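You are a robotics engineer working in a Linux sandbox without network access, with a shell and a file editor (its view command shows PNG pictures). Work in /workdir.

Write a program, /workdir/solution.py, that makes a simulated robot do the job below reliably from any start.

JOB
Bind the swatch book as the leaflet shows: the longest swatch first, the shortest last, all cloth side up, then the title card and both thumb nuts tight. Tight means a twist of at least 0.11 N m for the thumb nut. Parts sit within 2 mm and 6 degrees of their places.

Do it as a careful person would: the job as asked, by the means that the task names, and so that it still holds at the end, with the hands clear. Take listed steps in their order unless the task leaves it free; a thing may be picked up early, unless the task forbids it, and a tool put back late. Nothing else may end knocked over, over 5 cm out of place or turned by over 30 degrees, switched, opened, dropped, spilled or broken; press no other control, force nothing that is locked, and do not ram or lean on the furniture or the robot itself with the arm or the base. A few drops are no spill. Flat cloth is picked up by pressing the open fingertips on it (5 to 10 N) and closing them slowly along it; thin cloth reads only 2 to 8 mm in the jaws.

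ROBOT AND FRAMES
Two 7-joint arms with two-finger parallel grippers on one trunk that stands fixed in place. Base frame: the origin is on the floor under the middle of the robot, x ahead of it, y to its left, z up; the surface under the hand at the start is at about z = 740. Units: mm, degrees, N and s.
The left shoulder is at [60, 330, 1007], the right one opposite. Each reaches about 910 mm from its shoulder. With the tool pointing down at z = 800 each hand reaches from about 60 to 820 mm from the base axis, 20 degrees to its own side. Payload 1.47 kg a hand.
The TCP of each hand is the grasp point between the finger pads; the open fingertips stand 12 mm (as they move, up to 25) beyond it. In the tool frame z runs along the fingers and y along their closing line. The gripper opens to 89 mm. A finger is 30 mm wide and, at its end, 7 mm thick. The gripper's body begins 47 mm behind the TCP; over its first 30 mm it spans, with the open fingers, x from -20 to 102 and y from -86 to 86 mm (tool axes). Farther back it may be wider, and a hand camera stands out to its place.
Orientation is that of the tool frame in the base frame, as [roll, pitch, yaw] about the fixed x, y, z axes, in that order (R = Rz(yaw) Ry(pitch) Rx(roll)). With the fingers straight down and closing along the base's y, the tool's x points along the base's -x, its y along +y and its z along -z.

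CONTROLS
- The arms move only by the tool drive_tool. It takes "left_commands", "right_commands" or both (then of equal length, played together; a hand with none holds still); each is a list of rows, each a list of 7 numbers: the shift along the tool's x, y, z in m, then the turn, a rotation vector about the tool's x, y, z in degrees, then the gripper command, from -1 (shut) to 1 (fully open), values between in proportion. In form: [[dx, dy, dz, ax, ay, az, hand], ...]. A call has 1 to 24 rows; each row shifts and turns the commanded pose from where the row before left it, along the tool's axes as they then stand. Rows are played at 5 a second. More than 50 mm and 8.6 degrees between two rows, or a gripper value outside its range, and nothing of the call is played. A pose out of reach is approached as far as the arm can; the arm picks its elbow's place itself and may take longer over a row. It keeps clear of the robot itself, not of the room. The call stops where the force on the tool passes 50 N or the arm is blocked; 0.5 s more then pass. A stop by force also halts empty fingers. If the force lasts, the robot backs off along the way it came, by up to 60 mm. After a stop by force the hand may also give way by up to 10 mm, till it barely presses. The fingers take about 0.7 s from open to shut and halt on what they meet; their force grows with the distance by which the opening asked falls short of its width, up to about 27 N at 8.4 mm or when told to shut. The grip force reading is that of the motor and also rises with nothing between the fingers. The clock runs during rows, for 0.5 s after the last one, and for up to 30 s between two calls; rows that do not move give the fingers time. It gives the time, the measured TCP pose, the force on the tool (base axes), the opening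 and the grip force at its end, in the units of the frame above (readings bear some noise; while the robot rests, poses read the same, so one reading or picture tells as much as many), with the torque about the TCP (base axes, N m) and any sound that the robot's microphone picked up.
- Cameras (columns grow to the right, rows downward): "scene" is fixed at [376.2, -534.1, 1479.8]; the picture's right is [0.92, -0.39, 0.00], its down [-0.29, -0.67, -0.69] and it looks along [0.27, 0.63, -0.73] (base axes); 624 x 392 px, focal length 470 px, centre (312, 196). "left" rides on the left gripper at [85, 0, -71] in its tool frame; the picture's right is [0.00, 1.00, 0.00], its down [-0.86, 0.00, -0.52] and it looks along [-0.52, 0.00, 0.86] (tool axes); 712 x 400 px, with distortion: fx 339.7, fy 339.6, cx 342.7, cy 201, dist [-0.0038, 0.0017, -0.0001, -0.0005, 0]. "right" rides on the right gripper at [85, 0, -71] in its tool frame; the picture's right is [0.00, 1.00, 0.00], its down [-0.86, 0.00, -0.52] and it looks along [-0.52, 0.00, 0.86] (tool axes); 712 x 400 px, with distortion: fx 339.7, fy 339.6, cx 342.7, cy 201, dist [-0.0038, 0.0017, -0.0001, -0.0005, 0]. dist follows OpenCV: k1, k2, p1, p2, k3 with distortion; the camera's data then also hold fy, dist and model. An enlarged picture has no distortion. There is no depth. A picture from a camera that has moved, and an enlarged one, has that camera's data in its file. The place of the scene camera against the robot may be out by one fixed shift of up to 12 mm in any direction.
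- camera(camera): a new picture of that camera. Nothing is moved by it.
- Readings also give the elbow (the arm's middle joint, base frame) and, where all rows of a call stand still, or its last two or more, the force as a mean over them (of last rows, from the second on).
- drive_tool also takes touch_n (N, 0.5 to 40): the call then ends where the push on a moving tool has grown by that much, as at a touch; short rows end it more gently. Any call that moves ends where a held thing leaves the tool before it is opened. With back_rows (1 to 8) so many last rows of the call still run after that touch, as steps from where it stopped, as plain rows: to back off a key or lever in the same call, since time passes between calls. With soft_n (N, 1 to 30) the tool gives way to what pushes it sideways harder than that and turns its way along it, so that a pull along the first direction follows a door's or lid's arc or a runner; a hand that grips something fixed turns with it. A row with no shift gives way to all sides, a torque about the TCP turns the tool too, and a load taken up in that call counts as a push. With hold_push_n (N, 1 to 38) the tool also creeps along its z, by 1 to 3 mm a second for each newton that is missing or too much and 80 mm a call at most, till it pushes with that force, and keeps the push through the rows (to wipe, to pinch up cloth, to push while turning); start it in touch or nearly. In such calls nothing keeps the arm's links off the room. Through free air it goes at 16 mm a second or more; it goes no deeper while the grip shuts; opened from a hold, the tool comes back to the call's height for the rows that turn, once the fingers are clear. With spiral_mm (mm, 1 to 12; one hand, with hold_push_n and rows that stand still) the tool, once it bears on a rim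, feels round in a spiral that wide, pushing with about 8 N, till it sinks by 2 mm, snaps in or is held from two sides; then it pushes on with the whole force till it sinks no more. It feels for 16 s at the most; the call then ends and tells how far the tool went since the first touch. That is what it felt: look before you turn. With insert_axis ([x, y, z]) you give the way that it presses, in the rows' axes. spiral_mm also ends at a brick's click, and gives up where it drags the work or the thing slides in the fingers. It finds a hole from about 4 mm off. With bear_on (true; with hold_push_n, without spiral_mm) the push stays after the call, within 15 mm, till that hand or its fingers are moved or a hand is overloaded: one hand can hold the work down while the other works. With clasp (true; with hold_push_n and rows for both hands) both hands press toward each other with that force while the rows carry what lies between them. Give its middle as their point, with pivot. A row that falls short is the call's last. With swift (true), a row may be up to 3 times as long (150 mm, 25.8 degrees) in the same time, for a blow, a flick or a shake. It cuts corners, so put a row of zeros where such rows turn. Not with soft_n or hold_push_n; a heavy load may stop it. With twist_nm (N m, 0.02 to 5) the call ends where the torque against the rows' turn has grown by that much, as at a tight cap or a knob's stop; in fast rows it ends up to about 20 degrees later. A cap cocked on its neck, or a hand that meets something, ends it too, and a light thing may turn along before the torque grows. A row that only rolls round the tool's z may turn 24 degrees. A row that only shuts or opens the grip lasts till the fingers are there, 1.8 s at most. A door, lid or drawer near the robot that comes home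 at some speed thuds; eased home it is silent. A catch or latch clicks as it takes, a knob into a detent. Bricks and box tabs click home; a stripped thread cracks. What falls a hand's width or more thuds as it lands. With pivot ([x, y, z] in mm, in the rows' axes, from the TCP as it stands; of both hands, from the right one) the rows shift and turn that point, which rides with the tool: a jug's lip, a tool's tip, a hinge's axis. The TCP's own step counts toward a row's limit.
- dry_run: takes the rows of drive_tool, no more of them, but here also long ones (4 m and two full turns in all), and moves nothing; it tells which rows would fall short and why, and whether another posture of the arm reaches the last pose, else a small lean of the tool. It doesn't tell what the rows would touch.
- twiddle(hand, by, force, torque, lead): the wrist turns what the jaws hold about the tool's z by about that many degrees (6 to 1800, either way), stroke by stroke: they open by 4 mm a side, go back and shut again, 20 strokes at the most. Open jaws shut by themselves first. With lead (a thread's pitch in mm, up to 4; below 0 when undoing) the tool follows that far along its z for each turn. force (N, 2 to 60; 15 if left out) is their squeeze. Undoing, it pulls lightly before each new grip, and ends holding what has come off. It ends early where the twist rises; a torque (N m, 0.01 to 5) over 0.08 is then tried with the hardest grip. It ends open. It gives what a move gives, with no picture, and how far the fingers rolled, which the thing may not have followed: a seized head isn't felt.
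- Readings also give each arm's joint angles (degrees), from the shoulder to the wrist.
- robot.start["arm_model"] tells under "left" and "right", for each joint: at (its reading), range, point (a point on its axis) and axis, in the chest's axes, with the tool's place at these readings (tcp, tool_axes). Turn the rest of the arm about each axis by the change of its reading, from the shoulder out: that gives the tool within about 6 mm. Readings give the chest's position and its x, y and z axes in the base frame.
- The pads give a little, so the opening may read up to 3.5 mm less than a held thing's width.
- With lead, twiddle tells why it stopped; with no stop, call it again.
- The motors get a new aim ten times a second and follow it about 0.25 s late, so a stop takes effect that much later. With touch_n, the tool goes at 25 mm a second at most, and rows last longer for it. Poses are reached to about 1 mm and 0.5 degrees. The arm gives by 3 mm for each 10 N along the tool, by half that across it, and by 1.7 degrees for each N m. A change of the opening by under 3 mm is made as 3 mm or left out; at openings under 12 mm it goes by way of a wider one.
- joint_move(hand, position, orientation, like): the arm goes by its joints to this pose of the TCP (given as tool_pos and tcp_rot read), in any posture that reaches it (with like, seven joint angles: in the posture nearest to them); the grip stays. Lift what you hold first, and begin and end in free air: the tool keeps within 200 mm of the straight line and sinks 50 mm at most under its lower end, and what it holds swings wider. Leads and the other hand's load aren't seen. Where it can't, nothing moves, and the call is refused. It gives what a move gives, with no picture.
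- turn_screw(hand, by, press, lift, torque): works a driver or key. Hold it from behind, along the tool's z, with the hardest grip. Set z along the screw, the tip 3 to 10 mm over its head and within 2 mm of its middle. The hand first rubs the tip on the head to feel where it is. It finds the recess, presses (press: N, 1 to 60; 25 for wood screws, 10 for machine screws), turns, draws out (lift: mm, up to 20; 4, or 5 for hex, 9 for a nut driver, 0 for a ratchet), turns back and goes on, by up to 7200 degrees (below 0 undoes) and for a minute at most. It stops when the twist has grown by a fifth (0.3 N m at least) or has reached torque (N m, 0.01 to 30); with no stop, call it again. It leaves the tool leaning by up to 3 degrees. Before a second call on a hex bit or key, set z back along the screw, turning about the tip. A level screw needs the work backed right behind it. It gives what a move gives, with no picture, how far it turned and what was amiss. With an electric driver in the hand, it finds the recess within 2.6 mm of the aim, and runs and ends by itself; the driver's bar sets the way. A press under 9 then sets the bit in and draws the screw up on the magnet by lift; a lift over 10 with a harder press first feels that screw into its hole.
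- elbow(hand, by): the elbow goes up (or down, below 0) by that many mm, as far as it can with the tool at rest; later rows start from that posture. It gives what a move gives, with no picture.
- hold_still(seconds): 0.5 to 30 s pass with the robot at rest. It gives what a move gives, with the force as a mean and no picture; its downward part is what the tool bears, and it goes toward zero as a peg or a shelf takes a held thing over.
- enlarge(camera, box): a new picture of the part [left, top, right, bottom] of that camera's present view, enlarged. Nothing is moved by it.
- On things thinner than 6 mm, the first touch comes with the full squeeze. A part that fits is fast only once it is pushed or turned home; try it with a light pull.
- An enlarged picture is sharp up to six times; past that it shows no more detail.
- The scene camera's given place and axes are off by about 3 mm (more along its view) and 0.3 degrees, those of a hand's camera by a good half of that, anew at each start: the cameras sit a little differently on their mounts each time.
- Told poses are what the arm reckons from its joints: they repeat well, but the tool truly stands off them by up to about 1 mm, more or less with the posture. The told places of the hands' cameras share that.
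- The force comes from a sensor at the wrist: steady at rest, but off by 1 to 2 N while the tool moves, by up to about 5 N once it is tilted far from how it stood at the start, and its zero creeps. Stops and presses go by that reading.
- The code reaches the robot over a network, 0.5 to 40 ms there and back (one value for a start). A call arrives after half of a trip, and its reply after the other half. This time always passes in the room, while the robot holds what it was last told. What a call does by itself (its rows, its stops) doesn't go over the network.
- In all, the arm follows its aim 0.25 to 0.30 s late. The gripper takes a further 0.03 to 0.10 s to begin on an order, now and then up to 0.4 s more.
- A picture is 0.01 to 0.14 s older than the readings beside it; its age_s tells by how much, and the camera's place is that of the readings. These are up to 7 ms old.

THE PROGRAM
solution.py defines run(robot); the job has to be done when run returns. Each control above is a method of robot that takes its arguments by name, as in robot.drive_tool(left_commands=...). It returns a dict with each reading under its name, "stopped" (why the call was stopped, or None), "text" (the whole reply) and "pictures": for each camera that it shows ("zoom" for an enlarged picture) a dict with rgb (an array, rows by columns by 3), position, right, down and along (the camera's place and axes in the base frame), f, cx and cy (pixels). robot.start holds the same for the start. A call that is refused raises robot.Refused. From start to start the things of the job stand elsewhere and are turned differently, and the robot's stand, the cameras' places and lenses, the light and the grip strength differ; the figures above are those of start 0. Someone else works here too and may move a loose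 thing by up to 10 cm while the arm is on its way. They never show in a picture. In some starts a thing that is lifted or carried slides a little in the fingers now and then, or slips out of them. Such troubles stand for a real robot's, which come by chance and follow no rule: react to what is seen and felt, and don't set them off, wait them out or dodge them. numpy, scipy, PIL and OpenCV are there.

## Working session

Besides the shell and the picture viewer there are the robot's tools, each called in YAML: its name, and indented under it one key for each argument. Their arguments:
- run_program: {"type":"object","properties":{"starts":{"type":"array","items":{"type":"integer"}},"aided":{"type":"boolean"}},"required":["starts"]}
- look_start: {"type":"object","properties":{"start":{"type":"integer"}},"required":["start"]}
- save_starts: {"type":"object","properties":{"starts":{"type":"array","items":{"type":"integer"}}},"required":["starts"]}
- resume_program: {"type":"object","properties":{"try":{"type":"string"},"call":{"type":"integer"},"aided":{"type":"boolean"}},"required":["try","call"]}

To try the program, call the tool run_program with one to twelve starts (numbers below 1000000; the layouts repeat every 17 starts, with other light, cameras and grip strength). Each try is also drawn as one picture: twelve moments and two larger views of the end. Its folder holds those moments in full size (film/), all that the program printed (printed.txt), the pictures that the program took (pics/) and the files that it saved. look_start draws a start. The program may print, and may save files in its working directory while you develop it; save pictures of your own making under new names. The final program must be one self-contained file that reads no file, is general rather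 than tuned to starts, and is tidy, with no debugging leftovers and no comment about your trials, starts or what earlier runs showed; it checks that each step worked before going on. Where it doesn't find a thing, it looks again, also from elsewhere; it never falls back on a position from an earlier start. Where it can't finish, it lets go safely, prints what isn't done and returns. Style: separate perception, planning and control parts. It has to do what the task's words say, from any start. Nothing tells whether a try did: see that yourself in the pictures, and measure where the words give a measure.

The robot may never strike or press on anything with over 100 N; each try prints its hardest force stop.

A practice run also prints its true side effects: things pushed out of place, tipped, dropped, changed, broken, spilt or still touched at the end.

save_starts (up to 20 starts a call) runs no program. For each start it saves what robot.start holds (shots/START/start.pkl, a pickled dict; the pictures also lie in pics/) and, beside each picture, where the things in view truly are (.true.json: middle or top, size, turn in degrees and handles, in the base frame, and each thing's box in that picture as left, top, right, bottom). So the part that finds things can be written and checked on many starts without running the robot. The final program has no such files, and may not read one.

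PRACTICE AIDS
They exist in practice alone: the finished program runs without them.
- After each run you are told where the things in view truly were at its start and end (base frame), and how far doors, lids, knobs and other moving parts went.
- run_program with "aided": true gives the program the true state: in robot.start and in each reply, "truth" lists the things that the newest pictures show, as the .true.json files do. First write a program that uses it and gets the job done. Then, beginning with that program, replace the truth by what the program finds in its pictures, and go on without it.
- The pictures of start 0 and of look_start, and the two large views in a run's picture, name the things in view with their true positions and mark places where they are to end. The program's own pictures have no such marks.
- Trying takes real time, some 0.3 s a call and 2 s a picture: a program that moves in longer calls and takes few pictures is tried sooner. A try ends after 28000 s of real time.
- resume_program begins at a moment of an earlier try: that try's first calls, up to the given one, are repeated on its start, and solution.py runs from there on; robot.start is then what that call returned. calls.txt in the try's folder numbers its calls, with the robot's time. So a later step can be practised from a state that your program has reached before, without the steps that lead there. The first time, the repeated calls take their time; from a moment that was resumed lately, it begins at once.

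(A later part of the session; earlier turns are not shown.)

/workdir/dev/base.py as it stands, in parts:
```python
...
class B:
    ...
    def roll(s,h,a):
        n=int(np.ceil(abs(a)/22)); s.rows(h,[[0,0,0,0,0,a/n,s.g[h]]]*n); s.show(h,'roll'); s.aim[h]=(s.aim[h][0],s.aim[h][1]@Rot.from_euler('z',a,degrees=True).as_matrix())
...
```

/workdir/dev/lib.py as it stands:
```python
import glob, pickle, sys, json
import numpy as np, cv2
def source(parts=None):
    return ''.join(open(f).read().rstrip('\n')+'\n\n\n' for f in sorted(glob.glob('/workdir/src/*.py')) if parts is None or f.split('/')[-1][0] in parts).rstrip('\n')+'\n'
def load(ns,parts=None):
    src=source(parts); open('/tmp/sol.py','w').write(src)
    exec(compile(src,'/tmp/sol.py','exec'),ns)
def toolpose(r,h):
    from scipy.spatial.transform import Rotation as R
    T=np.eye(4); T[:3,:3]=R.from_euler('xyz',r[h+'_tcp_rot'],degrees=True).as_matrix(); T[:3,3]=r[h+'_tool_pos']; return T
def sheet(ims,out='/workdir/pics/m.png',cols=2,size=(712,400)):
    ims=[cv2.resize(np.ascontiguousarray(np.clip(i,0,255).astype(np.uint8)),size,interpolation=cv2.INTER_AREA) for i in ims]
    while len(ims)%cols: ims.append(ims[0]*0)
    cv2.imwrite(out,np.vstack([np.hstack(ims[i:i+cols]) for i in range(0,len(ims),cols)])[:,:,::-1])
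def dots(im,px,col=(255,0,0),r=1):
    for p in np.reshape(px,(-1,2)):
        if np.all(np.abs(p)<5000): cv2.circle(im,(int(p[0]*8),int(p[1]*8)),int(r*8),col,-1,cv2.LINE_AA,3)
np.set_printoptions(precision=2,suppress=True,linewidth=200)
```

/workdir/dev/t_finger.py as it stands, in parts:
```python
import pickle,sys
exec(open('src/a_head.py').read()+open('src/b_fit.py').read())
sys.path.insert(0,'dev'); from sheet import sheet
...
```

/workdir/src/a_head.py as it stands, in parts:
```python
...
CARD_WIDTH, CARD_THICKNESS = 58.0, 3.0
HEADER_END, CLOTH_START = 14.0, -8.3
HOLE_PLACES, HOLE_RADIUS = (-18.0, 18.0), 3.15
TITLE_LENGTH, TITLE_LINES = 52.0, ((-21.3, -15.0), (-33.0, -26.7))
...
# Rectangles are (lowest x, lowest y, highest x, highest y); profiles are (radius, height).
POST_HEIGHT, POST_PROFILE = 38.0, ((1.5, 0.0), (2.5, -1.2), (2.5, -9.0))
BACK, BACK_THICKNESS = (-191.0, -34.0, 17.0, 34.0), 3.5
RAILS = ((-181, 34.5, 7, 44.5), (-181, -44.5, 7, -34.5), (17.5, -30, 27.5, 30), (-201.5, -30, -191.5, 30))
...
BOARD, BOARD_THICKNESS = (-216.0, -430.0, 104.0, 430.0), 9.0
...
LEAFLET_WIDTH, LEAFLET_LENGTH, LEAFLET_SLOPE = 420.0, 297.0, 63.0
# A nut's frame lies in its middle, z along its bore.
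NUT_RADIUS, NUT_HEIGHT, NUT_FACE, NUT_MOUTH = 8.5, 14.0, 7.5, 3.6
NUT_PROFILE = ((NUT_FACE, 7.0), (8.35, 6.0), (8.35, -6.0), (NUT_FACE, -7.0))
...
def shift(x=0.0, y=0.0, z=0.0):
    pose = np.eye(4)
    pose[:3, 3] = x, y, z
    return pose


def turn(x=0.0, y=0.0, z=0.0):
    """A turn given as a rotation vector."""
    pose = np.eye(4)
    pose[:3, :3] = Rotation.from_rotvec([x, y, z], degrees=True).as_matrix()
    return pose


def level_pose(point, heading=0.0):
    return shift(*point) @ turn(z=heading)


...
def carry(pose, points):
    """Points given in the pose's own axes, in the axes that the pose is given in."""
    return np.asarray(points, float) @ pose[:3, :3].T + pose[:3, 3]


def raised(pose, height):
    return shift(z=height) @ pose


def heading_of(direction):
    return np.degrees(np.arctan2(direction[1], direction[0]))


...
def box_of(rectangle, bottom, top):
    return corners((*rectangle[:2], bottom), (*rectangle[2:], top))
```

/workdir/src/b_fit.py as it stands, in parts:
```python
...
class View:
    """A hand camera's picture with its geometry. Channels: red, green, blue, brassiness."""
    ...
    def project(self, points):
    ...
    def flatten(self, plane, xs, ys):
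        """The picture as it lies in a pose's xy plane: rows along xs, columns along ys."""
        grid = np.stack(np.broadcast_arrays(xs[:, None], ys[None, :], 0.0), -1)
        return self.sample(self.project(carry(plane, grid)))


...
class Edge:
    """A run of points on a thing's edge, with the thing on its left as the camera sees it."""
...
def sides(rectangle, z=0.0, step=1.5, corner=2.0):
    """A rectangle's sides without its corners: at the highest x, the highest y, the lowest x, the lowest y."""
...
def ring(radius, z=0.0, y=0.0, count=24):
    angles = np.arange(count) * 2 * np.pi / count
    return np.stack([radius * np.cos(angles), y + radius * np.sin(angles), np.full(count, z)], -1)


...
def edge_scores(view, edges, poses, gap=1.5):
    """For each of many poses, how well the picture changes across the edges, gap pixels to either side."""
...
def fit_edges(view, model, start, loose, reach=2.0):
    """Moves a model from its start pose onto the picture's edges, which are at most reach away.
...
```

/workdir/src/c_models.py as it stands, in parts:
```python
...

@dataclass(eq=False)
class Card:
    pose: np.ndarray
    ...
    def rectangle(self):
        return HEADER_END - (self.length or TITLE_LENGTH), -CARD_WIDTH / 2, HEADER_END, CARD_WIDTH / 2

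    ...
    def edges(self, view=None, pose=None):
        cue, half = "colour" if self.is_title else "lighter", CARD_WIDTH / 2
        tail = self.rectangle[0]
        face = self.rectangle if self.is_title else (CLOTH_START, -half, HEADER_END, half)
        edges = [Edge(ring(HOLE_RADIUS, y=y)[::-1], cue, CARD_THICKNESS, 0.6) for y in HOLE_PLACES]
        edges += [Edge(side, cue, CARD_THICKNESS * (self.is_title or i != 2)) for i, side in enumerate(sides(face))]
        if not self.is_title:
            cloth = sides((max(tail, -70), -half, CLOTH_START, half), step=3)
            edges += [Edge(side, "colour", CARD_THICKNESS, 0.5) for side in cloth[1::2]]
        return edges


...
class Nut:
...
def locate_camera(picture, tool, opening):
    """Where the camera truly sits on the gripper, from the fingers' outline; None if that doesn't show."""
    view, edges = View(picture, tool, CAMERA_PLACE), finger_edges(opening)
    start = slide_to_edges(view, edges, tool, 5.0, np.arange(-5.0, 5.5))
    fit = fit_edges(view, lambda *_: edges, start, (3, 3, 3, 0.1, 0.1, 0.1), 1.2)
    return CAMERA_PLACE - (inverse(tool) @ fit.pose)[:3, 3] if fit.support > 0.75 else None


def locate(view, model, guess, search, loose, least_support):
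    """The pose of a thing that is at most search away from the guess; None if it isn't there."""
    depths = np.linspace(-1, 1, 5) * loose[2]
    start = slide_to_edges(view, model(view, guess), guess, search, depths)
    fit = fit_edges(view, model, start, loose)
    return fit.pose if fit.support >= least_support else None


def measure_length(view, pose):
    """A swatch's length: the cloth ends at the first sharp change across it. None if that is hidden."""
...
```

View /workdir/pics/m.png

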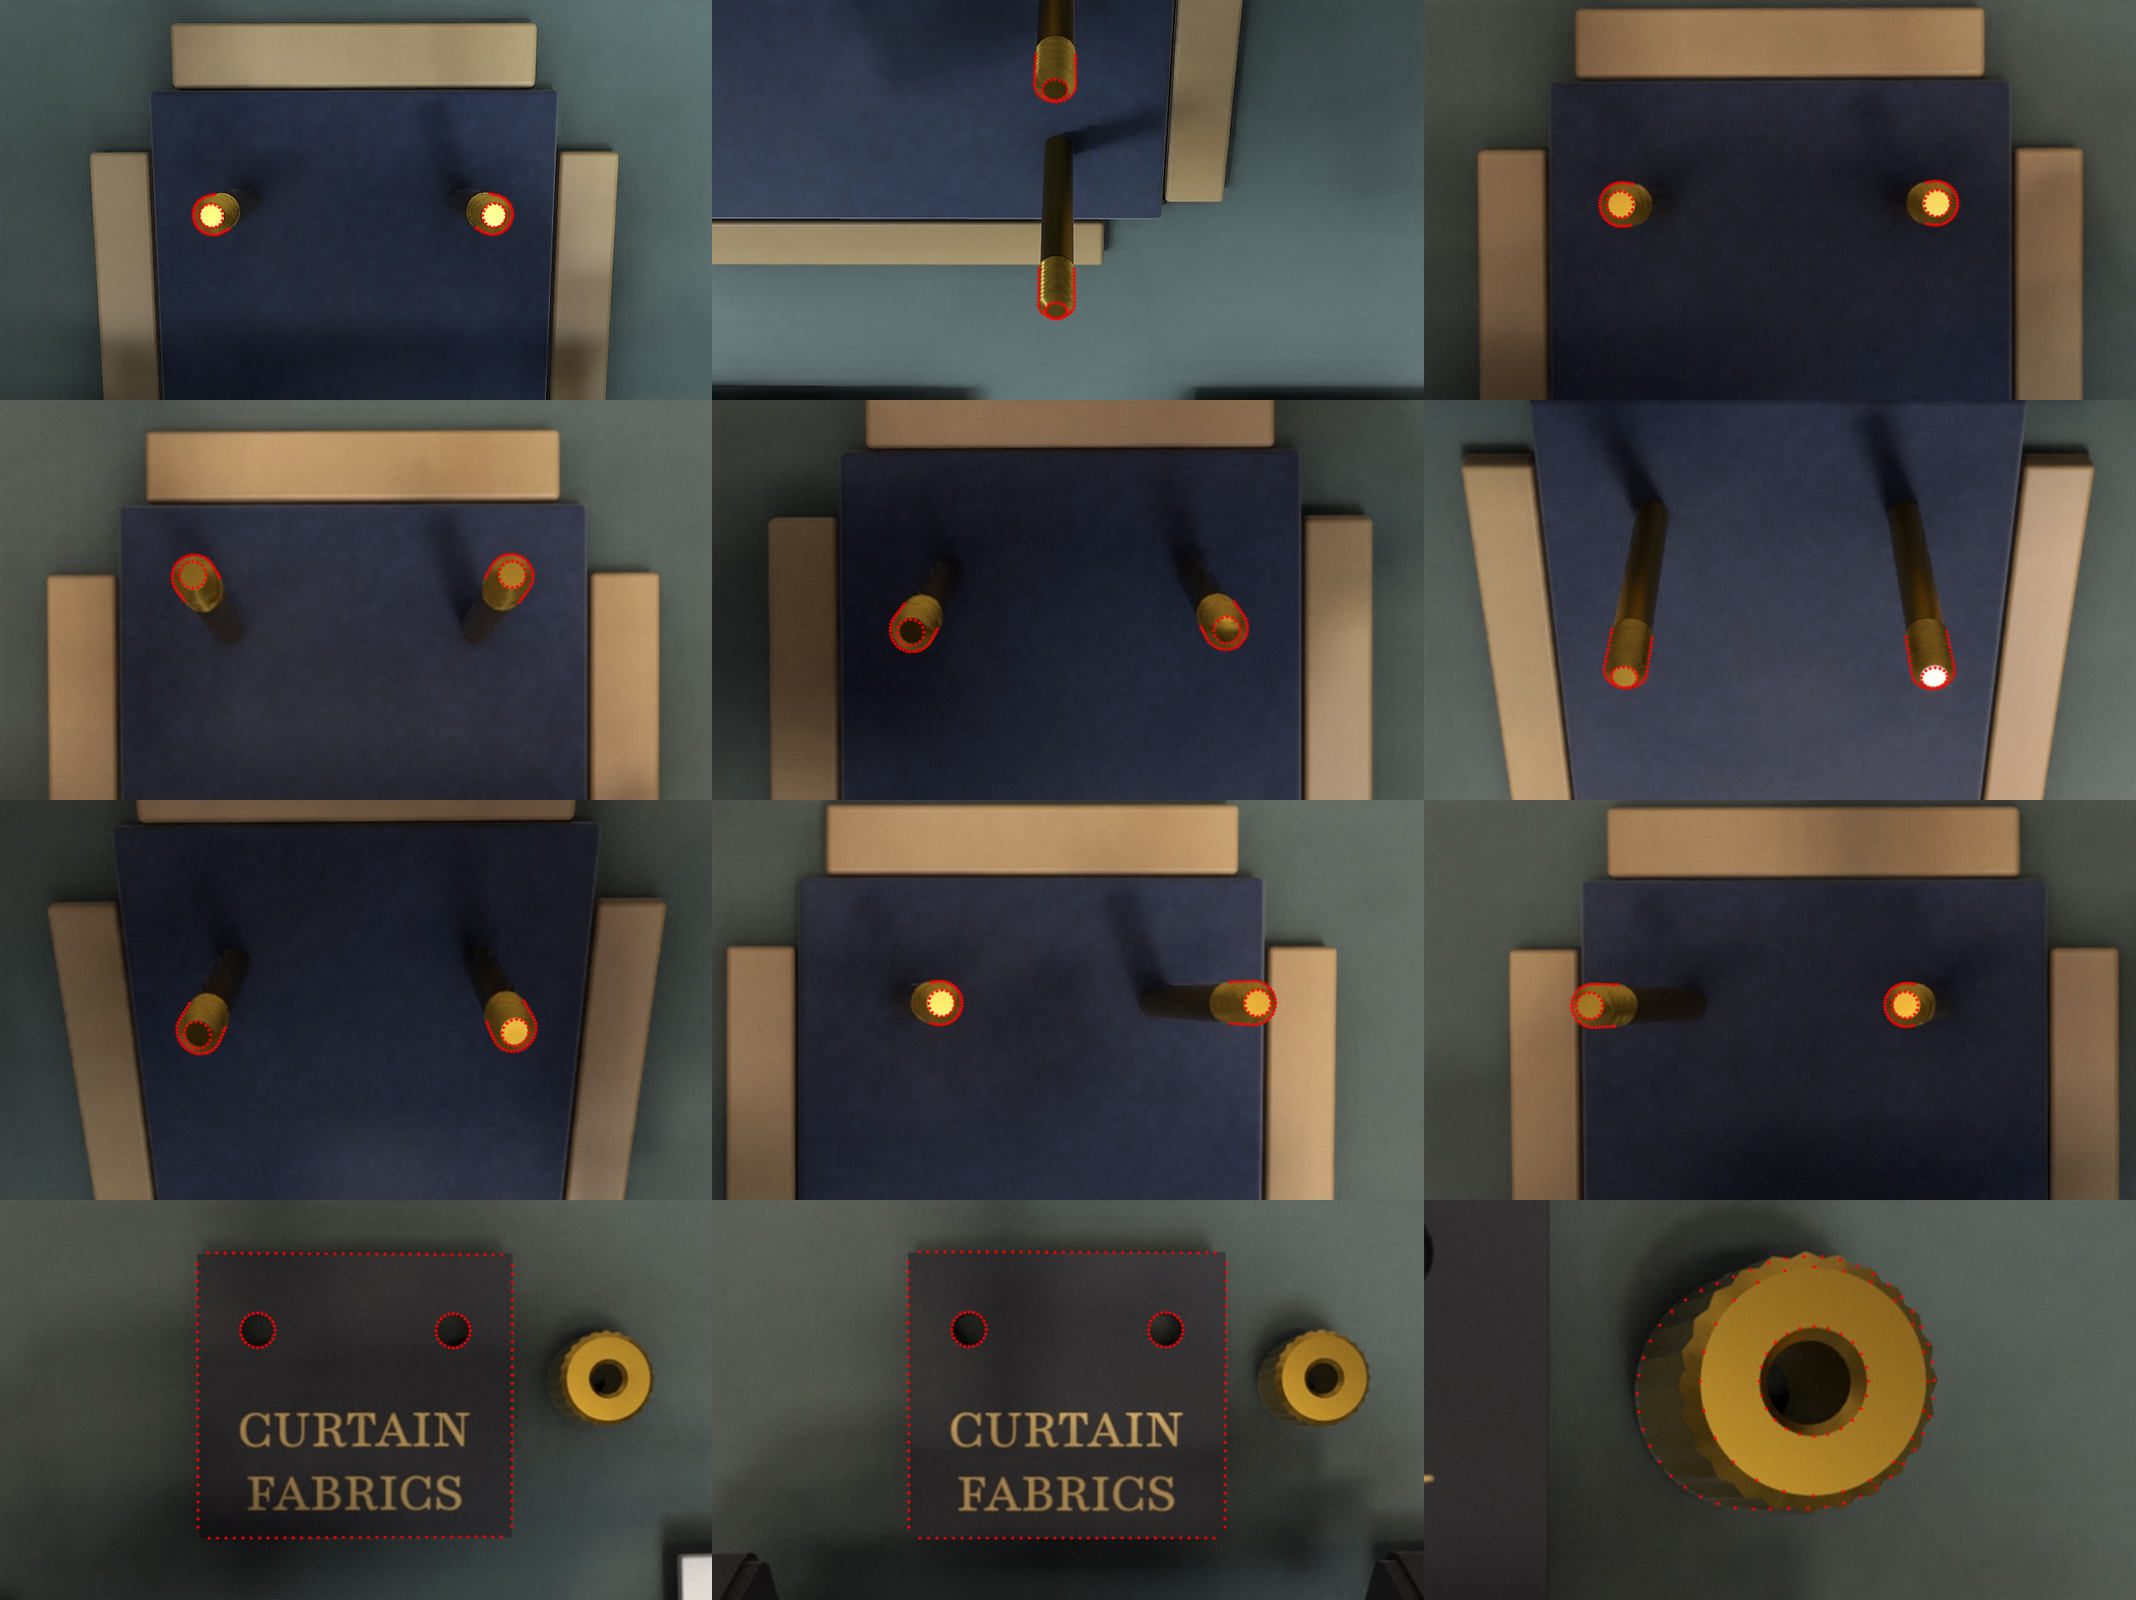

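```bash
cd /workdir && python3 - <<'EOF'
s=open('src/a_head.py').read()
s=s.replace("HEADER_END, CLOTH_START = 14.0, -8.3","HEADER_END, CLOTH_START, CLOTH_THICKNESS = 14.0, -8.3, 0.4")
s=s.replace("((1.5, 0.0), (2.5, -1.2), (2.5, -9.0))","((1.5, 0.0), (2.55, -1.2), (2.55, -9.0))")
s=s.replace("NUT_FACE, NUT_MOUTH = 8.5, 14.0, 7.5, 3.6","NUT_FACE, NUT_MOUTH = 8.5, 14.0, 7.4, 3.5")
s=s.replace("HOLE_RADIUS = (-18.0, 18.0), 3.15","HOLE_RADIUS = (-18.0, 18.0), 3.1")
open('src/a_head.py','w').write(s)
s=open('src/c_models.py').read()
a=s.index("        cue, half = "); b=s.index("@dataclass(eq=False)\nclass Nut")
s=s[:a]+'''        cue = "colour" if self.is_title else "lighter"
        tail, right, head, left = self.rectangle
        edges = [Edge(ring(HOLE_RADIUS, -CLOTH_THICKNESS, y)[::-1], cue, CARD_THICKNESS, 0.6) for y in HOLE_PLACES]
        if self.is_title:
            return edges + [Edge(side, cue, CARD_THICKNESS) for side in sides(self.rectangle, -CLOTH_THICKNESS)]
        header = sides((CLOTH_START, right, head, left), -CLOTH_THICKNESS)
        cloth = sides((max(tail, -70), right, CLOTH_START, left), step=3)
        return (edges + [Edge(header[i], cue, CARD_THICKNESS) for i in (0, 1, 3)] + [Edge(cloth[0], "darker", 0, 2)]
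                + [Edge(side, "colour", CARD_THICKNESS, 0.5) for side in cloth[1::2]])


'''+s[b:]
open('src/c_models.py','w').write(s)
EOF
cat > src/d_find.py <<'EOF'
# ======================================================================================
# Perception: finding things without a guess
# ======================================================================================

class Plan:
    """A view flattened onto a level plane, around the spot under the camera."""

    def __init__(self, view, z, cell):
        self.z, self.cell = z, cell
        span = min(1.3 * (view.eye[2] - z), 400)
        self.xs, self.ys = (np.arange(middle - span, middle + span, cell) for middle in view.eye[:2])
        self.image, self.seen = view.flatten(shift(z=z), self.xs, self.ys)

    def peaks(self, score, least, apart):
        """The points where the score is highest for some way around, the best first."""
        size = 2 * int(apart / self.cell) + 1
        rows, columns = np.nonzero((score >= least) & (score == ndimage.maximum_filter(score, size)) & self.seen)
        order = np.argsort(-score[rows, columns])
        return [(np.array([self.xs[rows[i]], self.ys[columns[i]], self.z]), (rows[i], columns[i])) for i in order]

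    def around(self, channel, radius):
        """A channel's values in twelve directions around every cell."""
        return np.array([np.roll(channel, np.round(step[:2] / self.cell).astype(int), (0, 1))
                         for step in ring(radius, count=12)])

    def matches(self, ground, marks, headings, least):
        """The poses at which a pattern shows: brassy rectangles (marks) on a plain one (ground)."""
        outline = np.vstack([box_of(rectangle, 0, 0) for rectangle in (ground, *marks)])
        brass = np.where(self.seen, self.image[..., 3], 0).astype(np.float32)
        scores = []
        for heading in headings:
            turned = carry(turn(z=heading), outline)[:, :2] / self.cell
            low, high = np.floor(turned.min(0)).astype(int), np.ceil(turned.max(0)).astype(int)
            grid = np.stack(np.broadcast_arrays(*np.ogrid[low[0]:high[0] + 1, low[1]:high[1] + 1], 0), -1)
            local = carry(turn(z=-heading), grid * self.cell)
            marked = np.any([within(local, mark) for mark in marks], axis=0)
            area = (marked | within(local, ground)).astype(np.float32)
            pattern = area * (marked - marked.sum() / area.sum())
            likeness, total, energy = (cv2.filter2D(image, -1, kernel.astype(np.float32), anchor=(-low[1], -low[0]))
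                                       for image, kernel in ((brass, pattern), (brass, area), (brass ** 2, area)))
            spread = energy - total ** 2 / area.sum() + area.sum() * 0.02 ** 2
            scores.append(likeness / np.sqrt(spread * (pattern ** 2).sum()))
        best = np.argmax(scores, axis=0)
        return [level_pose(point, headings[best[cell]]) for point, cell in self.peaks(np.max(scores, 0), least, 40)]


def find_swatches(view, z):
    """Swatches show as two dark holes in a white header."""
    plan = Plan(view, z, 1.0)
    white = ndimage.gaussian_filter(plan.image[..., :3].min(-1), 1.0)
    rim = plan.around(white, 5.5).min(0)
    holes = [point for point, _ in plan.peaks((rim - white) / (rim + 25), 0.12, 5)[:80]]
    cards = []
    for a, b in combinations(holes, 2):
        spacing = np.linalg.norm(a - b) / np.ptp(HOLE_PLACES)
        if 0.85 < spacing < 1.2:
            middle = view.eye + ((a + b) / 2 - view.eye) / spacing
            poses = [level_pose(middle, heading_of(a - b) + side) for side in (-90, 90)]
            card = Card(poses[np.argmax(edge_scores(view, Card(None).edges(), poses))])
            fit = fit_edges(view, card.edges, card.pose, (5, 5, 6, 4, 4, 5))
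            if fit.support > 0.72:
                cards.append(Card(fit.pose, measure_length(view, fit.pose)))
    return cards


def find_title(view, z):
    """The title card shows as two lines of gold on black."""
    title = Card(None, TITLE_LENGTH, True)
    lines = [(low, -21, high, 21) for low, high in TITLE_LINES]
    for guess in Plan(view, z, 1.5).matches(title.rectangle, lines, np.arange(0, 360, 10), 0.6)[:3]:
        title.pose = locate(view, title.edges, guess, 4, (4, 4, 6, 4, 4, 6), 0.6)
        if title.pose is not None:
            return [title]
    return []


def find_nuts(view, z):
    """Nuts show as small spots of brass. Their poses are rough, and taken to be upright."""
    plan = Plan(view, z, 1.5)
    brass = ndimage.gaussian_filter(plan.image[..., 3], 2.0)
    surroundings = np.sort(plan.around(brass, 17), axis=0)[8]
    return [Nut(level_pose(point)) for point, _ in plan.peaks(brass - np.maximum(surroundings, 0), 0.27, 12)]


def find_book(view, table):
    """The book shows as a dark blue back between wooden rails."""
    rise = POST_HEIGHT - 1
    plan = Plan(view, table + BOARD_THICKNESS + BACK_THICKNESS + 1, 2.0)
    for guess in plan.matches(BACK, RAILS, np.arange(-45, 46, 3), 0.6)[:2]:
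        pose = locate(view, back_edges, raised(guess, rise), 5, (5, 5, 3, 0.1, 0.1, 3), 0.65)
        if pose is not None:
            return pose
    return None


def find_leaflet(views, book, table):
    """The leaflet leans back from just behind the board. Returns its pose, and whether its sides were seen."""
    foot, left, _, right = sides((0, -LEAFLET_WIDTH / 2, 130, LEAFLET_WIDTH / 2), step=6)[2::-1] + [None]
    origin = level_pose((*book[:2, 3], table), heading_of(book[:3, 0]))

    def best(edges, poses):
        scores = sum(edge_scores(view, edges, poses, 2.5) for view in views)
        return poses[np.argmax(scores)], scores.max()

    outline = sides((0, -LEAFLET_WIDTH / 2, 130, LEAFLET_WIDTH / 2), step=6)
    foot = outline[2][np.abs(outline[2][:, 1]) < 120]
    pose, _ = best([Edge(foot, "lighter")], [origin @ level_pose((BOARD[2] + x, 0, 0), heading) @ turn(y=-LEAFLET_SLOPE)
                                            for x in np.arange(6, 40, 2) for heading in np.arange(-6, 7)])
    return best([Edge(outline[1], "lighter"), Edge(outline[3], "lighter")],
                [pose @ shift(y=y) for y in np.arange(-200, 200, 2)])
EOF
cat >> src/a_head.py <<'EOF'


def within(points, rectangle, margin=0.0):
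    low, high = np.array(rectangle[:2]) - margin, np.array(rectangle[2:]) + margin
    return ((points[..., :2] >= low) & (points[..., :2] <= high)).all(-1)
EOF
sed -i '/foot, left, _, right = sides/d' src/d_find.py
cat > dev/t_find.py <<'EOF'
import sys; sys.path.insert(0,'dev')
from lib import *
import time
load(globals(),'abcd')
ims=[]
for run,s in (('008_start1',1),('008_start2',2),('008_start7',7),('008_start11',11)):
    L=pickle.load(open(f'runs/{run}/log.pkl','rb'))
    TT=json.load(open(glob.glob(f'shots/{s}/pics/*scene*.true.json')[0]))['things']
    bk=np.array([t for t in TT if t['name']=='book back'][0]['centre'])
    def near(p):
        t=min(TT,key=lambda t:np.linalg.norm(np.array(t['centre'])[:2]-p[:2])); return t
    views=[]; book=None
    for i,(tag,p,r,t) in enumerate(L):
        if not tag.startswith('survey'): continue
        h=tag.split()[1]; T=toolpose(r,h)
        v=View(p,T,locate_camera(p,T,r[h+'_width']),r[h+'_width']); views.append(v)
        t0=time.time(); sw=find_swatches(v,760); t1=time.time(); ti=find_title(v,760); t2=time.time(); nu=find_nuts(v,754); t3=time.time(); b=find_book(v,740); t4=time.time()
        out=[]
        for c in sw+ti:
            t=min([t for t in TT if 'swatch' in t['name'] or 'title' in t['name']],key=lambda t:np.linalg.norm(carry(level_pose(t['centre'],0),[max(t['size'])/2-14 if 'swatch' in t['name'] else 12,0,0])[:2]-c.pose[:2,3]))
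            Lt=max(t['size']) if 'swatch' in t['name'] else 52
            e=carry(c.pose,[14-Lt/2,0,-1.5])-t['centre']
            out.append(f"{Lt}:{'-' if c.length is None else round(c.length)}({np.abs(e[:2]).max():.0f},{c.pose[2,3]-760:.0f})")
        print(s,i,' '.join(out),'| nuts',[(near(n.pose[:3,3])['name'][:5],int(np.linalg.norm(near(n.pose[:3,3])['centre'][:2]-n.pose[:2,3]))) for n in nu],'| book',None if b is None else (b[:3,3]-bk-[86,0,0],round(heading_of(b[:3,0]),1)),np.diff([t0,t1,t2,t3,t4]))
        if b is not None: book=b
    lf,sc=find_leaflet(views,book,740); print('leaflet',lf[:3,3]-book[:3,3],heading_of(lf[:3,0]),sc)
    for k,i in ((3,3),(9,20),(8,19)):
        im=L[i][1]['rgb'].copy()
        for e in sides((0,-210,297,210),step=6): dots(im,views[k].project(carry(lf,e)))
        ims.append(im)
sheet(ims,cols=3)
EOF
time python3 dev/t_find.py
```

```text
1 0 86.0:86(1,-1) 86.0:52(12,6) | nuts [] | book None [0.19 1.7  0.05 0.78]
1 1 118.0:118(0,-1) 182.0:184(0,-2) 70.0:70(0,-1) 86.0:-(0,-1) 166.0:165(3,3) | nuts [] | book None [0.19 1.59 0.05 0.82]
1 2 70.0:-(0,-1) 118.0:-(0,-0) 166.0:-(1,-1) | nuts [] | book None [0.16 1.59 0.05 0.82]
1 3 166.0:-(0,-1) 134.0:-(1,-1) 70.0:70(1,-0) 118.0:-(0,1) 52:52(1,-1) | nuts [('thumb', 4), ('pink ', 244), ('title', 178), ('pink ', 268)] | book None [0.37 1.68 0.06 0.78]
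1 4 166.0:167(0,-1) 86.0:86(0,0) 134.0:134(1,0) 70.0:70(1,-2) 182.0:-(1,-1) 118.0:118(1,0) 52:52(1,-0) | nuts [('thumb', 5), ('swatc', 65)] | book (array([ 0.48, -1.04, 14.53]), np.float64(0.2)) [0.24 1.72 0.05 0.78]
1 5 86.0:86(1,-1) | nuts [] | book None [0.13 1.75 0.05 0.78]
1 17  | nuts [] | book None [0.12 1.68 0.05 0.76]
1 18 150.0:149(1,2) 102.0:-(1,2) 198.0:-(1,-2) | nuts [('thumb', 2)] | book None [0.17 1.75 0.05 0.76]
1 19 150.0:-(1,1) 198.0:-(2,2) 52:52(7,-2) | nuts [('thumb', 2), ('thumb', 2)] | book None [0.18 1.79 0.06 0.77]
1 20 134.0:-(1,2) 150.0:-(1,1) 166.0:-(3,-5) 198.0:-(1,3) 52:52(0,4) | nuts [('thumb', 4), ('thumb', 2), ('title', 226)] | book None [0.33 1.73 0.05 0.76]
1 21 134.0:132(0,2) 150.0:-(1,2) 102.0:-(1,2) 198.0:197(1,2) 166.0:166(1,1) 52:52(0,4) | nuts [('thumb', 1), ('swatc', 66)] | book (array([ 0.13,  2.92, 13.86]), np.float64(-0.0)) [0.23 1.64 0.05 0.76]
1 22  | nuts [] | book None [0.12 1.71 0.05 0.75]
leaflet [120.97 -28.01 -43.86] 1.9880998679204915 74.3155845105648
2 0 86.0:87(1,-1) | nuts [] | book None [0.13 1.67 0.05 0.76]
2 1 182.0:221(1,1) 118.0:116(1,1) 70.0:70(1,-1) 86.0:-(1,-0) 166.0:167(1,-1) | nuts [] | book None [0.19 1.7  0.05 0.77]
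2 2 118.0:-(1,1) 70.0:-(1,1) 166.0:-(4,5) | nuts [('title', 276), ('title', 270)] | book None [0.25 1.62 0.04 0.75]
2 3 166.0:-(1,1) 70.0:70(1,1) 134.0:-(2,1) 118.0:-(4,-6) 52:52(2,0) | nuts [('pink ', 252), ('title', 216)] | book None [0.36 1.73 0.05 0.79]
2 4 166.0:165(1,0) 86.0:86(1,0) 70.0:70(1,1) 182.0:-(0,1) 134.0:134(1,1) 118.0:167(1,2) 52:52(1,-0) | nuts [('swatc', 65)] | book (array([ 1.48, -0.33, 16.22]), np.float64(0.3)) [0.24 1.79 0.05 0.81]
2 5 86.0:86(0,-0) | nuts [] | book None [0.12 1.73 0.05 0.75]
2 17  | nuts [('thumb', 2)] | book None [0.1  1.73 0.05 0.8 ]
2 18 198.0:-(0,0) 150.0:150(0,0) 102.0:-(0,-0) 134.0:52(6,-2) | nuts [('thumb', 1), ('thumb', 1)] | book None [0.2  1.78 0.05 0.81]
2 19 150.0:-(0,0) 198.0:-(0,1) 52:52(4,-2) | nuts [('thumb', 2), ('thumb', 2)] | book None [0.18 1.58 0.04 0.64]
2 20 134.0:-(1,1) 198.0:-(1,1) 150.0:-(0,1) 166.0:-(1,1) 52:52(2,13) | nuts [('thumb', 1), ('pink ', 204)] | book None [0.24 1.51 0.04 0.84]
2 21 166.0:167(1,-1) 134.0:134(0,1) 102.0:-(1,0) 150.0:152(3,-4) 198.0:198(0,0) 52:52(1,2) | nuts [('thumb', 2), ('thumb', 1), ('swatc', 65)] | book (array([-0.09,  2.36, 14.6 ]), np.float64(-0.0)) [0.26 1.87 0.06 0.89]
2 22  | nuts [('thumb', 1)] | book None [0.13 1.84 0.05 0.79]
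leaflet [120.33  17.9  -44.6 ] -1.0457951471149467 83.28874033689499
7 0  | nuts [] | book None [0.11 1.84 0.05 0.8 ]
7 1 86.0:-(1,-0) 182.0:182(1,-1) 70.0:71(1,-1) 118.0:117(1,-1) 166.0:167(3,-1) | nuts [] | book None [0.18 1.75 0.05 0.79]
7 2 70.0:-(1,-1) 166.0:-(2,-1) 182.0:-(1,-1) 118.0:118(1,0) | nuts [] | book None [0.17 1.78 0.06 0.96]
7 3 134.0:-(1,-1) 166.0:-(1,-1) 198.0:-(1,-0) 118.0:-(1,-1) 182.0:-(1,-2) 70.0:-(2,-5) 52:52(5,-2) | nuts [('thumb', 1), ('yello', 44), ('title', 161)] | book (array([ 1.58, -1.09, 15.82]), np.float64(-0.1)) [0.8  2.14 0.09 1.42]
7 4 134.0:134(1,0) 86.0:-(1,-1) 198.0:199(1,0) 182.0:220(1,-1) 166.0:165(1,-0) 70.0:70(1,-1) 118.0:-(1,-1) 52:52(3,6) | nuts [('thumb', 8)] | book (array([ 1.75, -0.8 , 17.48]), np.float64(-0.1)) [0.31 2.6  0.07 1.03]
7 5  | nuts [('thumb', 8)] | book None [0.11 2.14 0.06 0.91]
7 17  | nuts [('thumb', 8)] | book None [0.1  1.88 0.06 1.68]
7 18 150.0:150(1,-0) 102.0:103(2,-1) 198.0:199(2,0) | nuts [('thumb', 0), ('thumb', 11)] | book None [0.2  2.37 0.07 1.01]
7 19 150.0:-(1,-1) 198.0:-(0,1) | nuts [('thumb', 1)] | book None [0.15 2.9  0.05 1.09]
7 20 134.0:-(1,0) 150.0:-(3,-5) 166.0:-(1,-1) 102.0:103(1,-0) 198.0:-(1,1) 52:52(1,5) | nuts [('thumb', 2), ('swatc', 67), ('title', 197)] | book None [0.51 2.36 0.07 1.02]
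7 21 150.0:-(1,-0) 134.0:134(1,-1) 102.0:103(1,-1) 198.0:198(1,-0) 52:52(1,4) | nuts [('thumb', 1), ('thumb', 6), ('swatc', 69)] | book (array([ 0.25,  2.93, 17.62]), np.float64(0.2)) [0.28 2.31 0.07 1.08]
7 22  | nuts [('thumb', 1)] | book None [0.13 2.64 0.07 1.07]
leaflet [116.31 -75.53 -47.62] 0.2332111209095873 67.73786643147469
11 0 86.0:86(1,1) | nuts [] | book None [0.15 2.62 0.09 1.23]
11 1 182.0:218(1,3) 70.0:70(2,3) 166.0:166(2,2) 118.0:164(2,3) | nuts [] | book None [0.22 2.53 0.12 1.27]
11 2 182.0:-(2,4) 118.0:-(2,2) 166.0:-(3,-4) | nuts [('title', 242), ('title', 245)] | book None [0.34 2.4  0.06 1.07]
11 3 166.0:-(2,2) 198.0:-(2,-3) 118.0:-(1,2) 182.0:-(2,3) 52:52(1,-2) | nuts [('title', 190), ('pink ', 243)] | book (array([ 0.37, -1.63, 12.08]), np.float64(0.1)) [0.38 2.36 0.06 1.01]
11 4 166.0:165(1,1) 70.0:70(1,2) 134.0:-(1,-1) 198.0:196(4,4) 182.0:-(1,3) 118.0:164(1,2) 52:52(6,-2) | nuts [] | book (array([ 0.64, -0.95, 13.07]), np.float64(0.0)) [0.3  2.3  0.09 1.41]
11 5 86.0:86(0,3) | nuts [] | book None [0.15 2.65 0.06 1.01]
11 17  | nuts [] | book None [0.19 2.34 0.06 1.14]
11 18 150.0:148(1,3) 102.0:-(1,2) 198.0:200(2,-3) | nuts [('thumb', 2)] | book None [0.2  2.51 0.07 0.95]
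11 19 150.0:-(1,-3) 198.0:-(1,-2) | nuts [('thumb', 1), ('thumb', 3)] | book None [0.19 2.3  0.07 1.02]
11 20 134.0:-(1,1) 102.0:-(2,2) 198.0:-(1,-0) 52:52(1,2) | nuts [('thumb', 0), ('thumb', 2), ('swatc', 63), ('pink ', 213)] | book None [0.27 2.73 0.06 0.95]
11 21 102.0:102(2,1) 134.0:134(1,1) 198.0:198(1,-0) 150.0:-(2,0) 52:52(3,10) | nuts [('thumb', 1), ('swatc', 66), ('swatc', 82)] | book (array([ 0.81,  3.72, 13.51]), np.float64(0.3)) [0.28 2.36 0.07 1.23]
11 22  | nuts [] | book None [0.12 2.33 0.07 1.04]
leaflet [118.46 -19.31 -43.51] 1.3343535329945595 78.96042062342167
real	2m41.421s
user	2m22.022s
sys	0m8.237s
```

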